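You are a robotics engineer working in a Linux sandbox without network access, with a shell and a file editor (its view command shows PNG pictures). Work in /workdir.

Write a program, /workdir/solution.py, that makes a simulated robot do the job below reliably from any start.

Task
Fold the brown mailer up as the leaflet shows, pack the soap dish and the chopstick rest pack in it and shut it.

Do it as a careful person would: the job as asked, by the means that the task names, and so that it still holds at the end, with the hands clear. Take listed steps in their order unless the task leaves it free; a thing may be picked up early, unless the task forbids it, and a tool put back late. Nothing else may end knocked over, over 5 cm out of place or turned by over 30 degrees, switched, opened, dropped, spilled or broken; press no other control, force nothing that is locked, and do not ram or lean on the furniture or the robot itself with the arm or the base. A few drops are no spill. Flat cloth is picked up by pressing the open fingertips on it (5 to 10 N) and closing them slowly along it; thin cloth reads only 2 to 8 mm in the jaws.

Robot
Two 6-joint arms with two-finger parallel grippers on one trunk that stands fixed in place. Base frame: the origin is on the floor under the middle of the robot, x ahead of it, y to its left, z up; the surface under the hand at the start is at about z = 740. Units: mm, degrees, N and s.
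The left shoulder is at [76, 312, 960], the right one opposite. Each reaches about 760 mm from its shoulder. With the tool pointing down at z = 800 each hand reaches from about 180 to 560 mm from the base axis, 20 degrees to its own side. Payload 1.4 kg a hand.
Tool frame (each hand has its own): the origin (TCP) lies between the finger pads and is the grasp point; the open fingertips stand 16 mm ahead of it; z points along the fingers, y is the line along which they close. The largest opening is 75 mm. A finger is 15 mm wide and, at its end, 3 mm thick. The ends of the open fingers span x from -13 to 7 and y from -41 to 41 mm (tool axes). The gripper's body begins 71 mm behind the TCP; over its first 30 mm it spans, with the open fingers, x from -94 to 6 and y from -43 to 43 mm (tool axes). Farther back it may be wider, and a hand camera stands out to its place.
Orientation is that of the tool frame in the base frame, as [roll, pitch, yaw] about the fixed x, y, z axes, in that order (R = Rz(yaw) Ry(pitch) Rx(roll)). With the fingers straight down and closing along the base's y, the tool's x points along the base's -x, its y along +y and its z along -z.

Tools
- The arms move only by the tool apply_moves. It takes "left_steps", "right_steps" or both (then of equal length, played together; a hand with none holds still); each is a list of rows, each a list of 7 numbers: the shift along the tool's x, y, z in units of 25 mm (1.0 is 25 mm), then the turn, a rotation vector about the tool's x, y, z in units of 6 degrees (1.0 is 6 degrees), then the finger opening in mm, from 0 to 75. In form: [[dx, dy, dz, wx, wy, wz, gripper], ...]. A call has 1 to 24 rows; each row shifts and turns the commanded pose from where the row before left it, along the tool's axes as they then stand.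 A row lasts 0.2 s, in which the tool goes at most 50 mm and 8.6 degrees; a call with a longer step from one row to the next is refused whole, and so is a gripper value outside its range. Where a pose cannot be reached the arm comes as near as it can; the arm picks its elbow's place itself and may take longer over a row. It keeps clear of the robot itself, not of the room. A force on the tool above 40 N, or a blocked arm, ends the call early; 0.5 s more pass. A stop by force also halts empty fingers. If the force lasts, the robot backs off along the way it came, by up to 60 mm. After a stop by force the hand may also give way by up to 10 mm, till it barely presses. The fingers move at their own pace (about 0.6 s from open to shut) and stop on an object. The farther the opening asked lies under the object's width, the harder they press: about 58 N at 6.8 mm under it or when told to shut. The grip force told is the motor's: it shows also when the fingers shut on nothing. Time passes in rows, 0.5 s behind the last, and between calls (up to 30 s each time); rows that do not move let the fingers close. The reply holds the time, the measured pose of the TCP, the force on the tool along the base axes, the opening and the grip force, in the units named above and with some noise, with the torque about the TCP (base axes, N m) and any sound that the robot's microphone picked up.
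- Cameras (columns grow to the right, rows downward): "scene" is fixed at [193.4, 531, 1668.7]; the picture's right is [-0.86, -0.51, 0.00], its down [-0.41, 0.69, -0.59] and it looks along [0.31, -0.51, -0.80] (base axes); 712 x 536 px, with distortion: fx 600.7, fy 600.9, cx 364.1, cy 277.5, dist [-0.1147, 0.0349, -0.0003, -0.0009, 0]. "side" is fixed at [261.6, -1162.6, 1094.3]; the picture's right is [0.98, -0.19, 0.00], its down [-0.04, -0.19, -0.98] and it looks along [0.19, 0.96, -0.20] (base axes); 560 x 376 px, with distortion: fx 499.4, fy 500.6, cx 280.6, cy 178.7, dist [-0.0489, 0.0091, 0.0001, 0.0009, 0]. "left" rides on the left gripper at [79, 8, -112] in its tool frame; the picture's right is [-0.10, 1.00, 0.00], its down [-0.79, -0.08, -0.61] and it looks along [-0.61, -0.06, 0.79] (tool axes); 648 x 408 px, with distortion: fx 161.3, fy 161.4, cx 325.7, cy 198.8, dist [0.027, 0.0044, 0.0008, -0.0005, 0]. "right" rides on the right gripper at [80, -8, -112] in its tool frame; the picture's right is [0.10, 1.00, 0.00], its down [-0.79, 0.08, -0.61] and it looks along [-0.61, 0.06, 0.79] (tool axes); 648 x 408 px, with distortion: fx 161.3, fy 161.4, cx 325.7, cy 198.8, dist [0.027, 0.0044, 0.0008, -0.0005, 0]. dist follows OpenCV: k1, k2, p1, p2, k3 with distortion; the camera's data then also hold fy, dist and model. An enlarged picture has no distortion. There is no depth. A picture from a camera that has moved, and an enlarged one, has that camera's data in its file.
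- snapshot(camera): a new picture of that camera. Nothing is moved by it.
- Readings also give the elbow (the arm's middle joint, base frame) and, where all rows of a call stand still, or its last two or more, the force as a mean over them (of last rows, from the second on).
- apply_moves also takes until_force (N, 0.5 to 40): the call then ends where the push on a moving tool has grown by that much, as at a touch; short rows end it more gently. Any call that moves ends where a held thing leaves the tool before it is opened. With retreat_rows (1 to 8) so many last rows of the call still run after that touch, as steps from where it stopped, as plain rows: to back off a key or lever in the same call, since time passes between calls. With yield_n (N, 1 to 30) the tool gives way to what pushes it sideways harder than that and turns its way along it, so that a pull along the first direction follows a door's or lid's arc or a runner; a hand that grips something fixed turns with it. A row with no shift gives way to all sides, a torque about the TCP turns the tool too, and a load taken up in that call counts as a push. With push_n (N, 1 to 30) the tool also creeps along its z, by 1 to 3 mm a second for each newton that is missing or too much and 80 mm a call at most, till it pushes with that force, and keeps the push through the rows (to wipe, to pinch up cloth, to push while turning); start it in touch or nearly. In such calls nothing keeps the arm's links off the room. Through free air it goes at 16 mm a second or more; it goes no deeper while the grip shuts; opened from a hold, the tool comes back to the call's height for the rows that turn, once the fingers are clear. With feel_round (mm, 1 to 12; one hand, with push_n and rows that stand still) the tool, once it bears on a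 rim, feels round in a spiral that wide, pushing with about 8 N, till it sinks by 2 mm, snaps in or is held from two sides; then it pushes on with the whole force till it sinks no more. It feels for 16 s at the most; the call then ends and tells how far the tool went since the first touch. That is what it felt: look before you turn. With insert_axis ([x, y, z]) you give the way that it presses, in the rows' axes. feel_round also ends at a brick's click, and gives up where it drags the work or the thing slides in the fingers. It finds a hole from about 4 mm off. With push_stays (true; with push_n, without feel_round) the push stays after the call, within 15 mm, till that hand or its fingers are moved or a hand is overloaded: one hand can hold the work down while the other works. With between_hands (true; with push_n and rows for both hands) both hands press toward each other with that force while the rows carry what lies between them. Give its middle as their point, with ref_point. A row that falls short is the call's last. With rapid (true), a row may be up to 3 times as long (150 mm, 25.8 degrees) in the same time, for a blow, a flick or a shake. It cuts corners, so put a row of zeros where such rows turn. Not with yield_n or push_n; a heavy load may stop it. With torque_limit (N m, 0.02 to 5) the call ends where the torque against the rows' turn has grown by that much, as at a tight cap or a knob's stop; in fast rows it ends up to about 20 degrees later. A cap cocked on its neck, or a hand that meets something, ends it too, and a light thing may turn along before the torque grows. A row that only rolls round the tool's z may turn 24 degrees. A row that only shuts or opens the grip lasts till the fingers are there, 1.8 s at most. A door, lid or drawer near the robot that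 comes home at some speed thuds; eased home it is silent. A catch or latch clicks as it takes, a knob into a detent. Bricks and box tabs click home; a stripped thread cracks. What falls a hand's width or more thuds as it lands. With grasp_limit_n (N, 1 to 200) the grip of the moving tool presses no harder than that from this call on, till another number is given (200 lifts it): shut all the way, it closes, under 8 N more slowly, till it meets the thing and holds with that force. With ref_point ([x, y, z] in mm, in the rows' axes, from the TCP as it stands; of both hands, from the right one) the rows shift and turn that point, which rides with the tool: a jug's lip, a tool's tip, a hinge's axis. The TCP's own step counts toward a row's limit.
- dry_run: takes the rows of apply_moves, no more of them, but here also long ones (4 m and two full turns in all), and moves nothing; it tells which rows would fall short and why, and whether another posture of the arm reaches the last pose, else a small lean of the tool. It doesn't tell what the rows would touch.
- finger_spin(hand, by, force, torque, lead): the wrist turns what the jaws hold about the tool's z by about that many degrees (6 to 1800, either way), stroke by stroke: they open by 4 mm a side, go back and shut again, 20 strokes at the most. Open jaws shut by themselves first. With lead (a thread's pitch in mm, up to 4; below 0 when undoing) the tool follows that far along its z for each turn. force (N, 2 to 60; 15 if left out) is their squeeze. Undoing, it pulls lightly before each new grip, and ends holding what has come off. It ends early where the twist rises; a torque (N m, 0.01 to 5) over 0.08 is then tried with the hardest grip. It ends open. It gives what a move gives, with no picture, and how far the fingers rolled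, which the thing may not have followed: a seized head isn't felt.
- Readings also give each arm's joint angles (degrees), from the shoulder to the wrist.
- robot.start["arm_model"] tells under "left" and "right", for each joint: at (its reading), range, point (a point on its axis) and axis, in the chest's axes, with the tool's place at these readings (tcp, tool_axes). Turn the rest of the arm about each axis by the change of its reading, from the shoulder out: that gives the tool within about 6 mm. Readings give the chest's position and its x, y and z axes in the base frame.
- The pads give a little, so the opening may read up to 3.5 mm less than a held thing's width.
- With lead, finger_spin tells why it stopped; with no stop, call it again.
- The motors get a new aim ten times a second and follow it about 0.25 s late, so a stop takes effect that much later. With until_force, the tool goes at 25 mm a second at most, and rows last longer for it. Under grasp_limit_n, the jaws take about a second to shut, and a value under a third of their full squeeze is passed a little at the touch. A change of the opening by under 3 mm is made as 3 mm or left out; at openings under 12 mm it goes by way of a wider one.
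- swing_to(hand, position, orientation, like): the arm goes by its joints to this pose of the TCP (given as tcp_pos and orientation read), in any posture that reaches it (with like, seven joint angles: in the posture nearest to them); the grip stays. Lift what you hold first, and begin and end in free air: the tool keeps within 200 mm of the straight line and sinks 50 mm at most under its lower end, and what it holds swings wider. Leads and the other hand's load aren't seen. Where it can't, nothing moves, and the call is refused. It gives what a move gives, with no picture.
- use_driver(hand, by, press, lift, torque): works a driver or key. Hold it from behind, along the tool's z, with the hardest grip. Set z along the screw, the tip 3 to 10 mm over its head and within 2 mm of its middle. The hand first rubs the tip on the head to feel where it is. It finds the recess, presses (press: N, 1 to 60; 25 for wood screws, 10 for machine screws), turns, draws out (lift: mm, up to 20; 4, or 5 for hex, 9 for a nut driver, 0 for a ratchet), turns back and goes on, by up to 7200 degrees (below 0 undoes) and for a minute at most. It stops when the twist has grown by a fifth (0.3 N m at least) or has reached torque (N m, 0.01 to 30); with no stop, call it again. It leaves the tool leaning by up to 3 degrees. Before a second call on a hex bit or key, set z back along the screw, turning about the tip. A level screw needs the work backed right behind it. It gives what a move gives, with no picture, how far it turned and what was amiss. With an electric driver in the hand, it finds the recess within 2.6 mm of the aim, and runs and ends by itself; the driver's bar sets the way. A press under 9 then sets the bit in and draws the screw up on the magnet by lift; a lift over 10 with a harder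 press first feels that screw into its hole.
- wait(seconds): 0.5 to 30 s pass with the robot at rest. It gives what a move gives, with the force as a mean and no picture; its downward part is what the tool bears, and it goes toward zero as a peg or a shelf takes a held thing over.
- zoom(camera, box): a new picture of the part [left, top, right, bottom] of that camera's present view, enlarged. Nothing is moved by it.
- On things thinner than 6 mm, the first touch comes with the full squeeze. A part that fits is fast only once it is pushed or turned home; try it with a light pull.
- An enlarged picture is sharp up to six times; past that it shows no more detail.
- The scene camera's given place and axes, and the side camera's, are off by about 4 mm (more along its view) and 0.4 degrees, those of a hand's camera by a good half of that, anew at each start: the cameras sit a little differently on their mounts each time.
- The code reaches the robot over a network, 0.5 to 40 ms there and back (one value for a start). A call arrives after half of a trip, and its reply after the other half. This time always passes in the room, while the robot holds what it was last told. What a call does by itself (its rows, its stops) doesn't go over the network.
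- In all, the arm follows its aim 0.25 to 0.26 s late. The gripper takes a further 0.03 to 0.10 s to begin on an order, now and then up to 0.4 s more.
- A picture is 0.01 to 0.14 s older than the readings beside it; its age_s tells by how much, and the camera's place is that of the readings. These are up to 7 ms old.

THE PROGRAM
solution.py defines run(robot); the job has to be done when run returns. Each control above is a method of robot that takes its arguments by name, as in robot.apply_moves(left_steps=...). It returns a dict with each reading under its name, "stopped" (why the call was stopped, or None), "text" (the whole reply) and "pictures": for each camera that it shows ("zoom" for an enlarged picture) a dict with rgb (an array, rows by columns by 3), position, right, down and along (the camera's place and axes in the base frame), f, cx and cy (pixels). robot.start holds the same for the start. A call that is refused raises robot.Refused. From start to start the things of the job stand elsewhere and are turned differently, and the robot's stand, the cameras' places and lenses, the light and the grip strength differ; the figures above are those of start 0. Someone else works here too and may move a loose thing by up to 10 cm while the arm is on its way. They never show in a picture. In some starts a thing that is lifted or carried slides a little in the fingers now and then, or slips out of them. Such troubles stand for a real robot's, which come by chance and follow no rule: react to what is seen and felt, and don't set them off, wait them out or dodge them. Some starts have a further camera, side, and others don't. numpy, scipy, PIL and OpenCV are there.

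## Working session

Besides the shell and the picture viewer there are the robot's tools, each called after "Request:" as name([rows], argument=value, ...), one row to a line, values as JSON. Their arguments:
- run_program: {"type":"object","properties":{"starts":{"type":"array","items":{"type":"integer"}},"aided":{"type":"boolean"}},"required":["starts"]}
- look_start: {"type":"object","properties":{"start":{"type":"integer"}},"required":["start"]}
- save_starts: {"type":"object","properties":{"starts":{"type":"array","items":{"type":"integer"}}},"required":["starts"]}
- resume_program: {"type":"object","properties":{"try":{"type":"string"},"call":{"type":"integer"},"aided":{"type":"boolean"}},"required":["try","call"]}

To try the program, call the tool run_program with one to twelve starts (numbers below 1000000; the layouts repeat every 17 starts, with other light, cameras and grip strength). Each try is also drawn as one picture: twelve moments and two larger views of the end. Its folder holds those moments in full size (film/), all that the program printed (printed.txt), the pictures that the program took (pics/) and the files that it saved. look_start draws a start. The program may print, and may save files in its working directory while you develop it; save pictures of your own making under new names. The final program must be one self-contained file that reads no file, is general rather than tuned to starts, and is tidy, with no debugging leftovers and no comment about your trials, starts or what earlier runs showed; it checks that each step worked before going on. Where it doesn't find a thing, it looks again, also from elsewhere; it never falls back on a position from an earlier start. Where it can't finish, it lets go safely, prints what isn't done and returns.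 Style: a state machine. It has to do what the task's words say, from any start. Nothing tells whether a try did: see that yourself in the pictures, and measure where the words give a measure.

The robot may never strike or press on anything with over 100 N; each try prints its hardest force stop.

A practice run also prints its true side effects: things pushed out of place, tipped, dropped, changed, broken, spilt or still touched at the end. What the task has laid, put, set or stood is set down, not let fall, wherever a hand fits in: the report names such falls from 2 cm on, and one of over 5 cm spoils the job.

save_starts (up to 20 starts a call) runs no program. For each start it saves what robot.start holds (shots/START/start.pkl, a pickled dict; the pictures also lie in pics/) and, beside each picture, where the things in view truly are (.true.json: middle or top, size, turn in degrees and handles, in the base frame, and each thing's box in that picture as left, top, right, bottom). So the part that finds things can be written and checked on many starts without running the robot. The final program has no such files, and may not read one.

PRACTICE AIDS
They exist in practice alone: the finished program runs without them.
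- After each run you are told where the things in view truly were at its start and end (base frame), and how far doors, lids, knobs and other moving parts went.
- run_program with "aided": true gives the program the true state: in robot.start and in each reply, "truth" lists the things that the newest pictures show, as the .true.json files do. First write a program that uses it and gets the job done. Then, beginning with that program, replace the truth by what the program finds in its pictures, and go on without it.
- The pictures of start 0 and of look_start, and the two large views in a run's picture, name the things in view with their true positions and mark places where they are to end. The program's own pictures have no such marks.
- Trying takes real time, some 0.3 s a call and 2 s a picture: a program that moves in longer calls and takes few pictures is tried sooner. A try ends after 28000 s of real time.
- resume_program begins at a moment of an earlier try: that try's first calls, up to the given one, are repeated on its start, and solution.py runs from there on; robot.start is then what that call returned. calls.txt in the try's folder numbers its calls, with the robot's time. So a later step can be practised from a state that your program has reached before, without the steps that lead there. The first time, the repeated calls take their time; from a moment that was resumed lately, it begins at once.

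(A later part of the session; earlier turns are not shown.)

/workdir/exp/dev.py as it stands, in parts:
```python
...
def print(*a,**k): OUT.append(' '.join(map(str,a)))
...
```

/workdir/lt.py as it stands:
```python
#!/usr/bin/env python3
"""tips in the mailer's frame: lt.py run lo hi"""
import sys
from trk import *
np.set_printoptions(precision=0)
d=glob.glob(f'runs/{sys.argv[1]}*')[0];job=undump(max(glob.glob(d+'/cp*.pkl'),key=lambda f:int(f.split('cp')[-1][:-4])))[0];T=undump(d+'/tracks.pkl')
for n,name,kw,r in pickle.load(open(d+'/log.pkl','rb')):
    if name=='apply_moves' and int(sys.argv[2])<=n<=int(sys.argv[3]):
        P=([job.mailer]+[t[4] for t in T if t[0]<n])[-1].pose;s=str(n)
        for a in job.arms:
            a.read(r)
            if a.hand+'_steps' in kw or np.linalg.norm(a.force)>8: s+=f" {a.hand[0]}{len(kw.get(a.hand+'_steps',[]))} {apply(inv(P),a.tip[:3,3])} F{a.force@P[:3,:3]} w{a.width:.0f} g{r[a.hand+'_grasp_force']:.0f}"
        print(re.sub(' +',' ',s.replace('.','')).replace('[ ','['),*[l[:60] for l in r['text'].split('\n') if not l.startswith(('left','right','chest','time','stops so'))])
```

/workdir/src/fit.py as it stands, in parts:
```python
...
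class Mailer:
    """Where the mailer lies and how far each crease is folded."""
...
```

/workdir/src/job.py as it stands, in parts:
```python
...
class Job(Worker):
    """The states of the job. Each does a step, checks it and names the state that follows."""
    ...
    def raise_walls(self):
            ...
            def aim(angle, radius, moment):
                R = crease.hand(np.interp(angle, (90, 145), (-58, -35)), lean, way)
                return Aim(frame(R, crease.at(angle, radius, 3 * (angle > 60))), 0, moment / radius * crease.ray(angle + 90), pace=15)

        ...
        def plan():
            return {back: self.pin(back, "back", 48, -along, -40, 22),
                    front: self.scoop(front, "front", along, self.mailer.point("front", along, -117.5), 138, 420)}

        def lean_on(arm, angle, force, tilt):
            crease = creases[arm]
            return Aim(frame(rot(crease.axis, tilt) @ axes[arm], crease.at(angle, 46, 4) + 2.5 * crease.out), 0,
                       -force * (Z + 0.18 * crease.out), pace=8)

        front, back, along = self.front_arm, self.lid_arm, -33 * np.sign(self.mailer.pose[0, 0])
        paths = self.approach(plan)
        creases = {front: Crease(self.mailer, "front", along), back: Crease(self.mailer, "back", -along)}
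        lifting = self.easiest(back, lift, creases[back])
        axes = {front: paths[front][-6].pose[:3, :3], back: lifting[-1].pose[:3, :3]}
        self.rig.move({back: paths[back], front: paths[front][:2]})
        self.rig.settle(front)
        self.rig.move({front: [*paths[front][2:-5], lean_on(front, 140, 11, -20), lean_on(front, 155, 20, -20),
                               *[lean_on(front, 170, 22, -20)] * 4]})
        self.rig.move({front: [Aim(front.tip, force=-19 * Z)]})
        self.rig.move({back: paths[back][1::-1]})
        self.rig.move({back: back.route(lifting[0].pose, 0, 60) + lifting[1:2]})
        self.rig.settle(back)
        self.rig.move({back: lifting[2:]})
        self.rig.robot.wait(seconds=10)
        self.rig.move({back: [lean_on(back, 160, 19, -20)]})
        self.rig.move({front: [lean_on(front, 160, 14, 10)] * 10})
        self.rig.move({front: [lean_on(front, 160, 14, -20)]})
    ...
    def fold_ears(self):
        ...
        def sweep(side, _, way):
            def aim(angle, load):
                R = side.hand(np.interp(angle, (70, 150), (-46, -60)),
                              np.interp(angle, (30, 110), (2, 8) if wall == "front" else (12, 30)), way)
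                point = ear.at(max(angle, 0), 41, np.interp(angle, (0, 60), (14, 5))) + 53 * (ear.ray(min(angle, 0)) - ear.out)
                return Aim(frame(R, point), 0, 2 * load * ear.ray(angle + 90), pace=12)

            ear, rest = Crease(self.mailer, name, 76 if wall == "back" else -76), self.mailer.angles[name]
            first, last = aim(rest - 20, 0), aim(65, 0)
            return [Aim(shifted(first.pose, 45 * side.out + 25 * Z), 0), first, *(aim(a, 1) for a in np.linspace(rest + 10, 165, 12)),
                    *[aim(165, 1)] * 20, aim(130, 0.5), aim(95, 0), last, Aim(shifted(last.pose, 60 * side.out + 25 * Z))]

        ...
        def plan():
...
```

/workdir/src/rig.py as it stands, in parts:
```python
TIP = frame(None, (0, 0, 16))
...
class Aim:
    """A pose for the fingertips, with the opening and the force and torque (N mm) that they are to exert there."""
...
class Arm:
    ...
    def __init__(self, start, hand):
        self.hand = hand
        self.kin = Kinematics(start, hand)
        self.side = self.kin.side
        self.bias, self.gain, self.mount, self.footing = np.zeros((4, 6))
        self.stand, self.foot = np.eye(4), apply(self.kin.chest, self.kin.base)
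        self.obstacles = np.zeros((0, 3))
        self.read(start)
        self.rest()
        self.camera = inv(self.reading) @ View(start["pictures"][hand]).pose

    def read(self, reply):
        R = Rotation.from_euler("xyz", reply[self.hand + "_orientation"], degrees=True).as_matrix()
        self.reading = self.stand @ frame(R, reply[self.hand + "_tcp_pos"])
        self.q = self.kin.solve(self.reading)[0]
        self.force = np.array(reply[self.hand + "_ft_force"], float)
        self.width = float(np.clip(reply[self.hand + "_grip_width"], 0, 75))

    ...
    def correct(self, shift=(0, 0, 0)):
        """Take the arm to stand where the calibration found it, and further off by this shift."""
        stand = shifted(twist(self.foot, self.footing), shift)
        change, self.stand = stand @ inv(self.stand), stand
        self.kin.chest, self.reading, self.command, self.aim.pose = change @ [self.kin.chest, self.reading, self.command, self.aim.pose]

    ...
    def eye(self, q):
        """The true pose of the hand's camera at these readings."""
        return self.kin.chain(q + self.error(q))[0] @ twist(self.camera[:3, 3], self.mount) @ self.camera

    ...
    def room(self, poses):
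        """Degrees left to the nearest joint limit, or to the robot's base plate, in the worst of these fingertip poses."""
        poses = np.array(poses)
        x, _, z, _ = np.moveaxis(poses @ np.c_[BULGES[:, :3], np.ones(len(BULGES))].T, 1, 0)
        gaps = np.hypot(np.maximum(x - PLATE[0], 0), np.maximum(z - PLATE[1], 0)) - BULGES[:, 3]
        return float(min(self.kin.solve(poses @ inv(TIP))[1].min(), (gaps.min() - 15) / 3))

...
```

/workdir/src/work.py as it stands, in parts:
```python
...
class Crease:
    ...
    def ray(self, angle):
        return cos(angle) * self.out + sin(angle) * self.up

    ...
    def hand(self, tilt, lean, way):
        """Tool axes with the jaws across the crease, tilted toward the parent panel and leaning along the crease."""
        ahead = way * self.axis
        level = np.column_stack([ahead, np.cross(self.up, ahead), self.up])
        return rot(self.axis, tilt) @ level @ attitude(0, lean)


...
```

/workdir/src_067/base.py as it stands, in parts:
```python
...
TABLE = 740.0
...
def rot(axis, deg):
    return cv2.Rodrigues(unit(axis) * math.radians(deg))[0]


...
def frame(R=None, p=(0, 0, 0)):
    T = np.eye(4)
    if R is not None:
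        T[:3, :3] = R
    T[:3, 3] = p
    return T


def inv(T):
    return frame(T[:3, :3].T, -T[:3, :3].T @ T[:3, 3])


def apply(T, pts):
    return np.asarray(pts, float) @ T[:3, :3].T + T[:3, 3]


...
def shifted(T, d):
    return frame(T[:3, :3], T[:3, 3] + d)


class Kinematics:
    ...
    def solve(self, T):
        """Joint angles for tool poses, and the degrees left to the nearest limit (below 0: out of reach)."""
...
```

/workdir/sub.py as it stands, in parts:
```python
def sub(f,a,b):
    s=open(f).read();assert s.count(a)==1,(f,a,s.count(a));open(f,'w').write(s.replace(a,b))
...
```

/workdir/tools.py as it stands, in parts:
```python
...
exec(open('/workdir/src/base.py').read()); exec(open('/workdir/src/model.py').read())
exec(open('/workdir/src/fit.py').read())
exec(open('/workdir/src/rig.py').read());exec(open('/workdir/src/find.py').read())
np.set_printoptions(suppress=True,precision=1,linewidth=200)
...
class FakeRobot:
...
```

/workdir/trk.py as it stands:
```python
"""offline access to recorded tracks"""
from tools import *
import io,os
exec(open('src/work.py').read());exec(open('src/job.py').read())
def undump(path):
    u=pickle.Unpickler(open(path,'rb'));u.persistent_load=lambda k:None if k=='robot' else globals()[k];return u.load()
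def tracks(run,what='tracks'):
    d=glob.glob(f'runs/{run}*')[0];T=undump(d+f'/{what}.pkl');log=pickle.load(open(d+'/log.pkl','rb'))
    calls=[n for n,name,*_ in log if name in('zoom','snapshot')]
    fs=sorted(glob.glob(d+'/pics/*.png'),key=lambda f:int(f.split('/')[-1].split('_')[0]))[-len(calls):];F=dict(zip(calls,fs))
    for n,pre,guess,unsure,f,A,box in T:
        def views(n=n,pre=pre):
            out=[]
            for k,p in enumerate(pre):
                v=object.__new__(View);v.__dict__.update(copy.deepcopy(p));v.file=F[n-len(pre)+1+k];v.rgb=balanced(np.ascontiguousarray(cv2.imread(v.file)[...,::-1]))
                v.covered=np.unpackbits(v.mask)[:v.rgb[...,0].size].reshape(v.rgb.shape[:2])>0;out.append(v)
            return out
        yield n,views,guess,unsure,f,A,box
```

```bash
cd /workdir && python3 - <<'E'
from sub import *
R='src/rig.py';W='src/work.py';J='src/job.py';F='src/fit.py';D='src/find.py'
sub(J,'''lean_on(front, 140, 11, -20), lean_on(front, 155, 20, -20),
                               *[lean_on(front, 170, 22, -20)] * 4]})''','''lean_on(front, 140, 11, -20), *[lean_on(front, 156, 17, -20)] * 3]})''')
sub(J,'force=-19 * Z','force=-16 * Z')
sub(J,'''            first, last = aim(rest - 20, 0), aim(65, 0)
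''','''            first, last = Aim(shifted(aim(rest, 0).pose, -18 * ear.ray(max(rest, 0) + 90))), aim(65, 0)
''')
sub(R,'''        self.stand, self.foot = np.eye(4), apply(self.kin.chest, self.kin.base)
''','''        self.stand, self.foot, self.limits = np.eye(4), apply(self.kin.chest, self.kin.base), self.kin.range
''')
sub(R,'''        change, self.stand = stand @ inv(self.stand), stand
''','''        change, self.stand, self.kin.range = stand @ inv(self.stand), stand, self.limits + self.bias[:, None]
''')
E
cat > t22.py <<'E'
from trk import *
class Stop(Exception): pass
job=Job(FakeRobot(0));job.park=lambda *a:None
base=dict(front=90,back=90,lid=-23,tuck=26,front_earR=-25,back_earR=-30,front_earL=-25,back_earL=-30)
def cases():
  for t,l in (('R',''),('L','R')):
    e={'inner'+t:16};yield 'lift'+t,'lift_side',l,{}
    yield 'be'+t,'fold_ears',l,e
    e={**e,'back_ear'+t:98};yield 'fe'+t,'fold_ears',l,e
    e={**e,'front_ear'+t:98};yield 'sqf'+t,'square_walls',l,{**e,'front':78};yield 'sqb'+t,'square_walls',l,{**e,'back':78}
    yield 'raise'+t,'raise_side',l,e
    e={**e,'outer'+t:40};yield 'knee'+t,'raise_side',l,e;yield 'roll'+t,'roll_side',l,{**e,'outer'+t:50,'top'+t:40};yield 'seat'+t,'seat_side',l,e
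    break
  yield 'wR','fold_wings','RL',dict(lid=-30);yield 'wL','fold_wings','RL',dict(wingR=92,lid=-30);yield 'tuck','fold_tuck','RL',{};yield 'shut','shut_lid','RL',dict(lid=4,tuck=52)
def ap(plan,h=0):
    P=plan();raise Stop(min((a.room([x.pose]),a.hand[0],i) for a,p in P.items() for i,x in enumerate(p)))
job.approach=ap;job.carry=lambda *a,**k:None
for tag,st,l,A in cases():
    if sys.argv[1:] and tag not in sys.argv[1:]: continue
    o=[]
    for x in (385,400,415,430):
        w=[]
        for y,yaw in itertools.product((-12,12),(-95,-85)):
            job.locked=l;job.mailer=Mailer(frame(rot(Z,yaw),(x,y,TABLE)),{**base,**A})
            try: getattr(job,st)()
            except Stop as e: w.append(e.args[0])
        r=min(w);o.append(f'{r[0]:.0f}'+(f'({r[1]}{r[2]})' if r[0]<5 else ''))
    print(tag,*o,end=' | ')
E
python3 t22.py
```

```text
liftR 12 17 22 27 | beR 18 21 17 13 | feR -8(r1) -4(r1) 1(r1) 5 | sqfR -9(r0) -4(r0) 1(r0) 6 | sqbR 18 23 25 22 | raiseR 14 19 24 29 | kneeR 11 16 21 26 | rollR 16 21 25 30 | seatR 33 31 29 26 | wR 13 8 0(r0) -8(r0) | wL 13 8 1(l0) -8(l0) | tuck -1(r26) -0(r26) 1(r26) 2(r26) | shut 16 13 10 6 | 
```

```bash
cd /workdir && python3 - <<'E'
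s=open('t22.py').read()
s=s.replace("(a.room([x.pose]),a.hand[0],i)","(a.room([x.pose]),a.hand[0],f'{i}/{len(p)}'+why(a,x.pose))").replace("def ap(","""def why(a,T):
    q,r=a.kin.solve(T@inv(TIP));m=np.minimum(q-a.kin.range[:,0],a.kin.range[:,1]-q)
    return 'slab' if a.room([T])<r-.01 else 'far' if r<m.min()-.01 else f'j{m.argmin()+1}={q[m.argmin()]:.0f}'
def ap(""").replace("(385,400,415,430)","(400,415,430)")
open('t22.py','w').write(s)
E
python3 t22.py feR sqfR wR tuck
```

```text
feR -4(r1/38slab) 1(r1/38slab) 5 | sqfR -4(r0/10slab) 1(r0/10slab) 6 | wR 8 0(r0/30far) -8(r0/30far) | tuck -0(r26/32j4=-88) 1(r26/32j4=-87) 2(r26/32j4=-86) | 
```

```bash
cd /workdir && ./lt.py 069_start14 816 864 | sed 's/ w0 g..//g' | cut -c1-80; ./o 069_start8 645 677 80;  ./lt.py 069_start8 655 668 | sed 's/ w0 g..//g' | cut -c1-80; sed -n 1,45p src/model.py | grep -n -i "lid\|tuck\|wing\|notch"
```

```text
816 l1 [-92 -2 70] F[-0 -3 -0] r1 [1 59 209] F[0 0 -1] w75 g0
817 l1 [-93 -3 71] F[1 2 -1]
818 l24 [-93 -9 61] F[-3 0 19] r24 [1 -19 121] F[5 -4 1] w72 g0
819 l8 [-93 -9 61] F[-3 0 19] r8 [2 -32 83] F[-2 0 2] w72 g1
820 l0 [-91 -8 61] F[-1 -0 17] r14 [9 -19 101] F[-1 -3 2] w49 g2
825 l0 [-90 -7 61] F[-1 1 15] r10 [18 -8 94] F[-1 -1 2] w37 g1
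830 l0 [-90 -9 61] F[-2 1 16] r12 [16 -11 96] F[2 -6 2] w38 g2
835 l0 [-91 -12 61] F[1 1 16] r15 [2 -62 245] F[-0 1 -0] w75 g0
836 l8 [-106 -14 87] F[2 0 -2]
841 l12 [-108 -9 80] F[0 -0 -0] r12 [1 -7 181] F[1 -2 -0] w75 g0
846 l4 [-92 -2 67] F[-1 -0 1] r4 [1 -9 159] F[1 -1 0] w75 g0
847 l1 [-91 -3 68] F[-0 -1 -0] r1 [1 -8 161] F[-1 5 0] w75 g0
848 l1 [-92 -3 70] F[2 0 -1] r1 [1 -8 160] F[0 2 1] w75 g0
849 l1 [-91 -4 71] F[3 1 -2] r1 [1 -8 160] F[-0 -0 -1] w75 g0
850 l19 [-96 -9 60] F[-5 0 23] r19 [1 -37 82] F[-0 2 -0] w72 g1
851 l0 [-95 -9 60] F[-5 -1 21] r14 [4 -22 99] F[-1 1 2] w49 g2
856 l0 [-95 -8 60] F[-5 0 21] r8 [3 -18 96] F[-1 -5 2] w44 g2
861 l0 [-95 -8 60] F[-5 0 21] r24 [1 -40 76] F[-1 -4 2] w69 g0
862 l0 [-95 -8 60] F[-5 1 20] r6 [1 -38 72] F[-1 -0 7] w66 g0
863 l0 [-95 -8 60] F[-6 0 21] r14 [2 -93 198] F[-0 2 0] w75 g0
864 l8 [-107 -11 83] F[2 1 -1]
[659] q.63.68.53.74 412,-6,-90 back=89 lid=62 tuck=98
[664] q.66.63.53.72.72 420,-7,-86 tuck=112
[672] q.76.69.51 421,-7,-85 back=91 lid=91 tuck=89 BAD tuck:84/89
==fold_tuck 672
==shut_lid 672
==press_lid 672
[677] q.73.61.58 421,-7,-85
==None 677
655 l0 [-93 -7 63] F[-4 -0 17] r14 [5 -19 99] F[-3 -1 2] w49 g2
660 l0 [-92 -6 63] F[-2 1 16] r9 [10 -10 96] F[-1 -3 2] w41 g2
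665 l0 [-93 -8 63] F[-2 0 17] r24 [2 -37 74] F[2 -1 2] w68 g1
666 l0 [-93 -8 63] F[-2 1 16] r6 [3 -37 64] F[-0 -2 5] w68 g0
667 l0 [-93 -8 63] F[-3 1 17] r14 [0 -94 197] F[1 -2 -1] w74 g0
668 l8 [-106 -11 87] F[-0 1 -1]
3:# The mailer, in its own frame: x along its length, y toward the lid, z up from the table.
5:LID = 111.7
17:    notch = [(10.4 * math.sin(a), -117.5 + 10.4 * math.cos(a)) for a in np.radians([15, 52, 90])]
20:        "front": ("floor", (0, -57.5), -X, both(notch + [(95.2, -117.5), (95.2, -57.5)])),
22:        "lid": ("back", (0, 117.6), X, both([(87.4, 117.6), (87.4, 229.6)])),
23:        "tuck": ("lid", (0, 229.3), X, both([(82.7, 229.6), (82.7, 261.5), (81.0, 270.0), (76.2, 277.1),
36:        "wing": ("lid", 87.0, [(87.4, 120.9), (95.7, 122.3), (104.3, 126.3), (113.0, 133.0), (120.7, 141.6),
```

```bash
cd /workdir && wc -l src/*.py
```

```text
  137 src/base.py
  142 src/find.py
  342 src/fit.py
  461 src/job.py
  117 src/model.py
  292 src/rig.py
  321 src/work.py
 1812 total
```

```bash
cd /workdir && cat src/work.py
```

```text
FULL = 200.0                      # the grip limit that means none
CENTRE = frame(None, (0, 60, 0))  # the middle of the flat blank
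DEPTH = ndimage.distance_transform_edt(RASTER > 0) / 2


class Crease:
    """A place on a crease, with the directions in which its panel lies flat (out) and rises (up)."""

    def __init__(self, mailer, name, along=0.0):
        parent, point, axis, _ = PANELS[name]
        T = mailer.frames()[NAMES.index(parent)]
        self.point = apply(T, vec(*point, CARD / 2 + 0.5) + along * np.abs(axis))
        self.axis, self.up = T[:3, :3] @ axis, T[:3, 2]
        self.out = np.cross(self.up, self.axis)

    def ray(self, angle):
        return cos(angle) * self.out + sin(angle) * self.up

    def at(self, angle, radius, behind=0.0):
        """A point of the panel at this fold, or behind its outer face."""
        return self.point + radius * self.ray(angle) - behind * self.ray(angle + 90)

    def hand(self, tilt, lean, way):
        """Tool axes with the jaws across the crease, tilted toward the parent panel and leaning along the crease."""
        ahead = way * self.axis
        level = np.column_stack([ahead, np.cross(self.up, ahead), self.up])
        return rot(self.axis, tilt) @ level @ attitude(0, lean)


class Worker:
    """The skills that the job is made of."""

    def __init__(self, robot):
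        self.rig = Rig(robot)
        self.left, self.right = self.arms = [self.rig.arms[hand] for hand in HANDS]
        self.mailer = None
        self.edge = self.far = None
        self.fast = {}         # the creases that are locked, with their angles
        self.carrier = None    # the arm that holds an item

    def look(self, *outcomes, **unsure):
        """Bring the mailer's model and the hands' places up to date; tells how far its corners have moved.

        Each outcome names the angles that some creases may have now; the one that fits the pictures best is kept.
        """
        before, free = self.mailer, [arm for arm in self.arms if not arm.aim.force.any()]
        for arm in free:
            arm.correct()
        for attempt in range(3):
            guesses = [before.copy(**{**angles, **self.fast}) for angles in outcomes or [{}]]
            if attempt:
                guesses = [relocate(self.rig.view("scene"), guess) for guess in guesses]
            if attempt == 2:
                unsure = {**dict.fromkeys(FOLDS, 20), **unsure}
            corners = np.vstack([hull for guess in guesses for hull in guess.hulls()])
            views = [self.rig.view(name, corners) for name in self.rig.fixed] + [self.rig.view(hand) for hand in HANDS]
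            found = max((track(copy.deepcopy(views), guess, unsure, self.fast) for guess in guesses), key=lambda fit: fit.support)
            found = mend(views, found, self.fast)
            if found.quality > 0.5:
                self.mailer = found
                for arm in free:
                    arm.correct(found.offsets[arm.hand][:3])
                self.left.obstacles = self.right.obstacles = facing_points(found.frames(), GRID_PANEL, GRID, views[0].pivot)[0]
                return np.linalg.norm(found.hulls()[0] - before.hulls()[0], axis=1).max()
        raise Trouble("the mailer is not to be seen as expected")

    def park(self, *arms):
        places = {arm: frame(attitude(arm.side * 35, 15), (300, -arm.side * 400, TABLE + 190)) for arm in arms}
        away = {arm: arm.route(place, None, 110) for arm, place in places.items()
                if np.linalg.norm(place - arm.aim.pose) > 8}
        if away:
            self.rig.move(away)

    def approach(self, plan, height=90):
        """Bring the hands to the start of a plan, and plan anew while the mailer is found moved."""
        for _ in range(4):
            paths = plan()
            self.rig.move({arm: arm.route(path[0].pose, path[0].grip, height) for arm, path in paths.items()}, FULL)
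            if self.look() < 10:
                return plan()
        raise Trouble("the mailer does not stay in place")

    def easiest(self, arm, path, crease, leans=(0, 10, 20)):
        """The path at a crease with the first lean that leaves the joints enough room, or else the most."""
        return max((path(crease, lean, way) for lean in leans for way in (1, -1)),
                   key=lambda aims: min(arm.room([aim.pose for aim in aims]), 12))

    def let_go(self):
        """Set down what is carried, open the jaws and take both hands away from the work."""
        paths = {}
        for arm in self.arms:
            pose = arm.aim.pose
            if arm is self.carrier and arm.width > 30:
                pose = frame(pose[:3, :3], (*pose[:2, 3], TABLE + 8))
                self.rig.move({arm: [Aim(pose, 0, pace=8)]})
            back = max((shifted(pose, -d * pose[:3, 2]) for d in (60, 40, 20, 0)), key=lambda T: min(arm.room([T]), 1))
            paths[arm] = [*[Aim(pose, min(arm.width + 20, 75) * (arm.width > 1))] * 3, Aim(back, pace=15)]
        self.carrier = None
        self.rig.move(paths, FULL)
        self.rig.settle(*self.arms)
        self.park(*self.arms)

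    def hover(self, arm, point):
        """Bring a hand's camera as nearly over a point as the arm allows, with the fingertips at the point's height."""
        poses = [frame(R, point - share * (R @ (80, 0, -128)) * (1, 1, 0))
                 for share in (1, 0.6, 0.2, -0.4) for turn in (20, 0, -20) for lean in (0, 10, 20)
                 for R in [attitude(arm.bearing(point)[0] + turn * arm.side, lean)]]
        self.park(*(other for other in self.arms if other is not arm))
        self.rig.move({arm: arm.route(max(poses, key=lambda pose: min(arm.room([pose]), 8)), 0, point[2] - TABLE)})

    def lookouts(self):
        """Yields where the hands stand, and then at each of the further places to look from."""
        yield
        self.park(*self.arms)
        yield
        for spot in (None, (250, 200), (330, 450)):
            for arm in self.arms[::-1]:
                self.hover(arm, vec(spot[0], -arm.side * spot[1], TABLE + 190) if spot else self.mailer.pose[:3, 3] + 130 * Z)
                yield

    def locate(self, name):
        """The pose of an item."""
        for _ in self.lookouts():
            pose = find_item([self.rig.view(camera) for camera in ("scene", *HANDS)], name, self.mailer, self.edge, self.far)
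            if pose is not None:
                return pose
        raise Trouble(f"the {name} is not to be seen")

    def nudge(self, arm, top):
        """Drag an item that lies awkwardly toward the middle of the arm's reach, under a fingertip on its top."""
        way = unit((vec(400, -400 * arm.side, 0) - top) * (1, 1, 0))
        start = max((frame(attitude(arm.bearing(top)[0], lean), top) for lean in (0, 10, 20, 30, 40, 50, -10, -20, -30)),
                    key=lambda pose: min(arm.room([pose, shifted(pose, 100 * way)]), 8))
        end, force = shifted(start, 100 * way), 2.5 * way - 5 * Z
        self.rig.move({arm: arm.route(shifted(start, 25 * Z), 0, 90)}, FULL)
        self.rig.settle(arm)
        self.rig.move({arm: [Aim(start, force=-5 * Z, pace=8), Aim(end, force=force, pace=12), Aim(end), Aim(shifted(end, 70 * Z))]})

    def transfer(self, name, ways):
        """Carry an item. ways(arm, item) lists the choices, each as a cost and the fingertips' poses from taking to putting."""
        def plan(item):
            options = []
            for arm in self.arms:
                for cost, poses in ways(arm, item):
                    room = arm.room([*poses, shifted(poses[0], 50 * Z)])
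                    options.append((20 * min(room, 8) + 0.05 * (room - arm.bearing(item[:3, 3])[1]) - cost, arm, poses))
            return max(options, key=lambda option: option[0])[1:]

        before = np.inf
        for _ in range(6):
            item = self.locate(name)
            arm, poses = plan(item)
            self.park(*(other for other in self.arms if other is not arm))
            if arm.room(poses[:2]) < 4 or abs(poses[0][2, 1]) > sin(8):
                self.nudge(arm, item[:3, 3] + (ITEMS[name][0][2] - 3) * Z)
            elif np.linalg.norm(item[:3, 3] - before) < 20:
                break
            else:
                self.rig.move({arm: arm.route(shifted(poses[0], 50 * Z), 75, 90)}, FULL)
                before = item[:3, 3]
            self.look()
        else:
            raise Trouble(f"the {name} cannot be reached")
        take, *between, above, put = poses
        self.rig.move({arm: arm.route(shifted(take, 22 * Z), 75, poses[1][2, 3] - TABLE)})
        self.rig.settle(arm)
        self.rig.move({arm: [Aim(take, 75, pace=8)]})
        self.rig.move({arm: [Aim(take, 0)] * 6}, 10)
        self.carrier = arm
        self.rig.move({arm: [Aim(shifted(take, 15 * Z), pace=8), *(Aim(pose, pace=20) for pose in (*between, above))]})
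        self.rig.settle(arm)
        if abs(arm.width - ITEMS[name][0][1]) > 8:
            raise Trouble(f"the {name} is not in the hand")
        self.rig.move({arm: [Aim(frame(put[:3, :3], (*above[:2, 3], put[2, 3] + 10)), pace=12), Aim(put, force=-1.5 * Z, pace=4)]})
        self.carrier = None
        self.rig.move({arm: [*[Aim(put, arm.width + 10)] * 3, Aim(above, pace=15)]})
        return arm

    def slide(self, goal):
        """One stroke that drags the flat blank toward a pose, under a fingertip of each hand."""
        def stroke(arm, poses, turn):
            def path(lean):
                first, *rest = (frame(attitude(heading, lean), point) for point in points)
                return [Aim(shifted(first, 40 * Z), 0), Aim(first, pace=10), Aim(first, force=-5 * Z),
                        *(Aim(pose, force=3.5 * unit(step) - 5 * Z) for pose, step in zip(rest, np.diff(points, axis=0))),
                        Aim(rest[-1]), Aim(shifted(rest[-1], 60 * Z))]

            toward = poses[0][:3, :3].T @ rot(Z, -turn / 2) @ (-arm.side * Y)
            spots = [radius * toward + Z * (CARD + 1) for radius in range(160, 40, -5)]
            spots = [p for p in spots if DEPTH[tuple(((apply(CENTRE, p)[:2] - RASTER_ORIGIN) * 2).astype(int)[::-1])] > 14]
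            points = max(([apply(T, spot) for T in poses] for spot in spots), key=lambda line: min(225, *(p[0] for p in line)))
            heading, distance = max(map(arm.bearing, points), key=lambda bearing: bearing[1])
            return max(map(path, (np.clip((distance - 440) / 4, 10, 35), 20, 10, 0, -10, -20)),
                       key=lambda aims: min(arm.room([aim.pose for aim in aims]), 10))

        def plan():
            start = self.mailer.pose @ CENTRE
            shift = 1.3 * ((goal @ CENTRE)[:3, 3] - start[:3, 3]) * (1, 1, 0)
            shift *= min(1.0, 130 / np.linalg.norm(shift))
            outline = apply(inv(start), np.vstack(self.mailer.hulls()))
            for share in (1, 0.6, 0.3, 0):
                turn = share * np.clip(1.25 * wrap(yaw_of(goal) - self.mailer.yaw), -55, 55)
                poses = [frame(rot(Z, s * turn) @ start[:3, :3], start[:3, 3] + s * shift) for s in np.linspace(0, 1, 13)]
                reach = [apply(T, outline)[:, 0].max() for T in poses]
                if max(reach) <= max(self.far - 15, reach[0]):
                    break
            strokes = ({arm: stroke(arm, poses[:count], turn) for arm in self.arms} for count in (13, 10, 7, 4))
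            return max(strokes, key=lambda paths: min(3, *(arm.room([aim.pose for aim in paths[arm]]) for arm in paths)))

        self.rig.move(self.approach(plan, 60))
        self.mailer = find_blank([self.rig.view(camera) for camera in ("scene", *HANDS)])
        self.look()

    def lever(self, arm, name, length, along, tilt, leans=(0, 10, 20)):
        """Raise a panel a step: one finger pins its parent while the other lifts its edge as the hand tilts."""
        double = name.startswith("inner")
        rest = min(self.mailer.angles[name] * (1 + double), 48.0)
        pin, bite = 69 + 2 * double - length * cos(rest), length * sin(rest)
        press, squeeze, tilt = (22, 13, 42 if double else 28) if bite < 5 else (16, 13, tilt)
        moment = 190 if name in ("front", "tuck") else 110
        tilts = np.linspace(0, tilt, math.ceil(tilt / 5) + 1)[1:]
        lifts = np.minimum(1.0, (bite + pin * sin(tilts)) / length)
        widths = pin * cos(tilts) + length * np.sqrt(1 - lifts ** 2)
        shut = lifts[-1] > 0.7
        last = pin * cos(tilt) + 3 if shut else widths[-1]

        def path(crease, lean, way):
            foot = crease.point - pin * crease.out + (2 + 5 * sin(lean)) * Z

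            def aim(tilt, width, grip, force, moment=0.0, share=1.0):
                T = pad_at(crease.hand(tilt, lean, way), foot + 3 * Z * sin(max(tilt, 0)), width, crease.out)
                return Aim(T, grip, -force * Z, share * np.cross(foot - T[:3, 3], -force * Z) + moment * crease.axis, 4)

            down = aim(-2.2, 75, 75, 0)
            leave = frame(crease.hand(0, lean, way), crease.point + 10 * crease.out + 40 * Z)
            return [Aim(shifted(down.pose, Z * (bite + 25)), 75), Aim(shifted(down.pose, 5 * Z), pace=10),
                    down, aim(-2.2, 75, 75, press, 0, 0.7), *[aim(-2.2, 69 + 2 * double, 59, press, 0, 0.7)] * 4,
                    *(aim(t, w, max(w - 12 - min(t / 6, 4) * (bite < 5), pin * cos(t) + 3), press, moment * min(t / 14, 1 + t / 100))
                      for t, w in zip(tilts, widths)),
                    *(aim(tilt, w, max(w - 12, last), press, 1.5 * moment) for w in np.linspace(widths[-1], last, 8 * shut)),
                    *[aim(tilt, last, last - (12 + 4 * (bite < 5)) * (not shut), press, 1.3 * moment)] * 2,
                    *(aim(tilt, w, w, 0.7 * press) for w in np.linspace(last, 75, 5)[1:]),
                    aim(tilt, 75, 75, 0), Aim(leave), Aim(shifted(leave, 45 * Z))]

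        def plan():
            return {arm: self.easiest(arm, path, Crease(self.mailer, "top" + name[-1] if double else name, along), leans)}

        aims = self.approach(plan)[arm]
        self.rig.move({arm: aims[:2]})
        self.rig.settle(arm)
        reached = tilt + (90 if shut else math.degrees(math.asin(lifts[-1])))
        self.rig.move({arm: aims[2:]}, squeeze)
        self.look({name: 0.55 * (reached / (1 + double) - 11)}, **{name: (8 + 0.15 * reached) / (1 + double)})

    def pin(self, arm, name, behind, along, tilt, force, leans=(0, 10, 20)):
        """A path on which closed fingers press the floor down, this far behind one of its creases."""
        def path(crease, lean, way):
            height = 1 + 3 * sin(abs(tilt)) + 5 * sin(lean)
            spot = frame(crease.hand(tilt, lean, way), crease.point - behind * crease.out + height * Z)
            return [Aim(shifted(spot, 30 * Z), 0), Aim(spot, pace=10), Aim(spot, force=-force * Z)]

        return self.easiest(arm, path, Crease(self.mailer, name, along), leans)

    def scoop(self, arm, name, along, edge, angle, moment, leans=(0, 10, 20)):
        """A path on which one finger slips under a raised edge and folds the crease up to this angle."""
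        def path(crease, lean, way):
            def aim(a, inset, load, height=0.0):
                R = crease.hand(np.interp(a, (80, 145), (-58, -35)), lean, way)
                point = crease.at(a, length - inset, np.interp(a, (0, 15, 120), (0, 1.5, 2))) + height * Z
                force = load * moment * np.interp(a, (0, 20, 145), (0, 0.5, 1)) / (length - inset) * crease.ray(a + 90)
                return Aim(pad_at(R, point, 22, Z), 22, force, pace=10)

            reach, gap = (edge - crease.point) @ crease.out, edge[2] - TABLE
            length, rest = math.hypot(reach, gap), atan2(gap, reach)
            low = np.clip(gap / 2 - 2, 2, 4) + 5 * sin(lean)
            first, last = aim(0, -12, 0, low), aim(0.45 * angle - 10, -15, 0)
            return [Aim(shifted(first.pose, 30 * Z), 22), first, aim(0, length - reach + min(gap - 3, 12), 0, low),
                    *(aim(a, 14, 1) for a in np.linspace(rest + 700 / length, angle, 16)), *[aim(angle, 14, 1)] * 2,
                    *(aim(s * angle, 14, 2 * s - 1) for s in (0.85, 0.7, 0.5)), last, Aim(shifted(last.pose, 30 * (Z + crease.out)))]

        return self.easiest(arm, path, Crease(self.mailer, name, along), leans)

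    def hold_and_push(self, holder, pusher, plan, finish=None):
        """Play a plan in which one hand holds the mailer down while the other follows its path."""
        paths = self.approach(lambda: dict(zip((holder, pusher), plan())))
        self.rig.move({holder: paths[holder], pusher: paths[pusher][:2]})
        self.rig.settle(pusher)
        self.rig.move({pusher: paths[pusher][2:]})
        if finish:
            finish()
        self.rig.move({holder: [paths[holder][1]] * 3 + paths[holder][:1]})

    def carry(self, goal):
        """Move the mailer over the table to a pose, held by its front wall."""
        def plan():
            crease, options = Crease(self.mailer, "front"), []
            angle = min(self.mailer.angles["front"] + 8, 90)
            before = [arm for arm in self.arms if apply(inv(self.mailer.pose) @ arm.kin.chest, arm.kin.base)[1] < -150]
            for arm, along, lean, way, share in itertools.product(before or self.arms, (30, -30), (0, 15), (1, -1), (1, 0.7, 0.4)):
                hold = frame(crease.hand(angle - 90, lean, way), crease.at(angle - 4, 38) + along * crease.axis)
                poses = [blend(self.mailer.pose, goal, s) @ inv(self.mailer.pose) @ hold for s in np.linspace(0, share, 7)]
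                poses = [shifted(hold, -50 * hold[:3, 2]), *poses, shifted(poses[-1], -50 * poses[-1][:3, 2])]
                room = arm.room(poses)
                options.append((10 * min(room, 8) + 30 * share + 0.1 * (room - lean), arm, poses))
            _, arm, poses = max(options, key=lambda option: option[0])
            self.park(*(other for other in self.arms if other is not arm))
            return {arm: [Aim(poses[0], 30), Aim(poses[1], pace=12), *[Aim(poses[1], 0)] * 4,
                          *(Aim(T, pace=15) for T in poses[2:-1]), *[Aim(poses[-2], 30)] * 3, Aim(poses[-1])]}

        for _ in range(4):
            miss = inv(goal) @ self.mailer.pose
            if np.linalg.norm(miss[:2, 3]) < 15 and abs(yaw_of(miss)) < 5:
                return
            paths = self.approach(plan, 110)
            (aims,) = paths.values()
            self.rig.move(paths)
            self.mailer.pose = aims[-2].pose @ inv(aims[1].pose) @ self.mailer.pose
            self.look(front=5)
        raise Trouble("the mailer could not be brought to its place")
```

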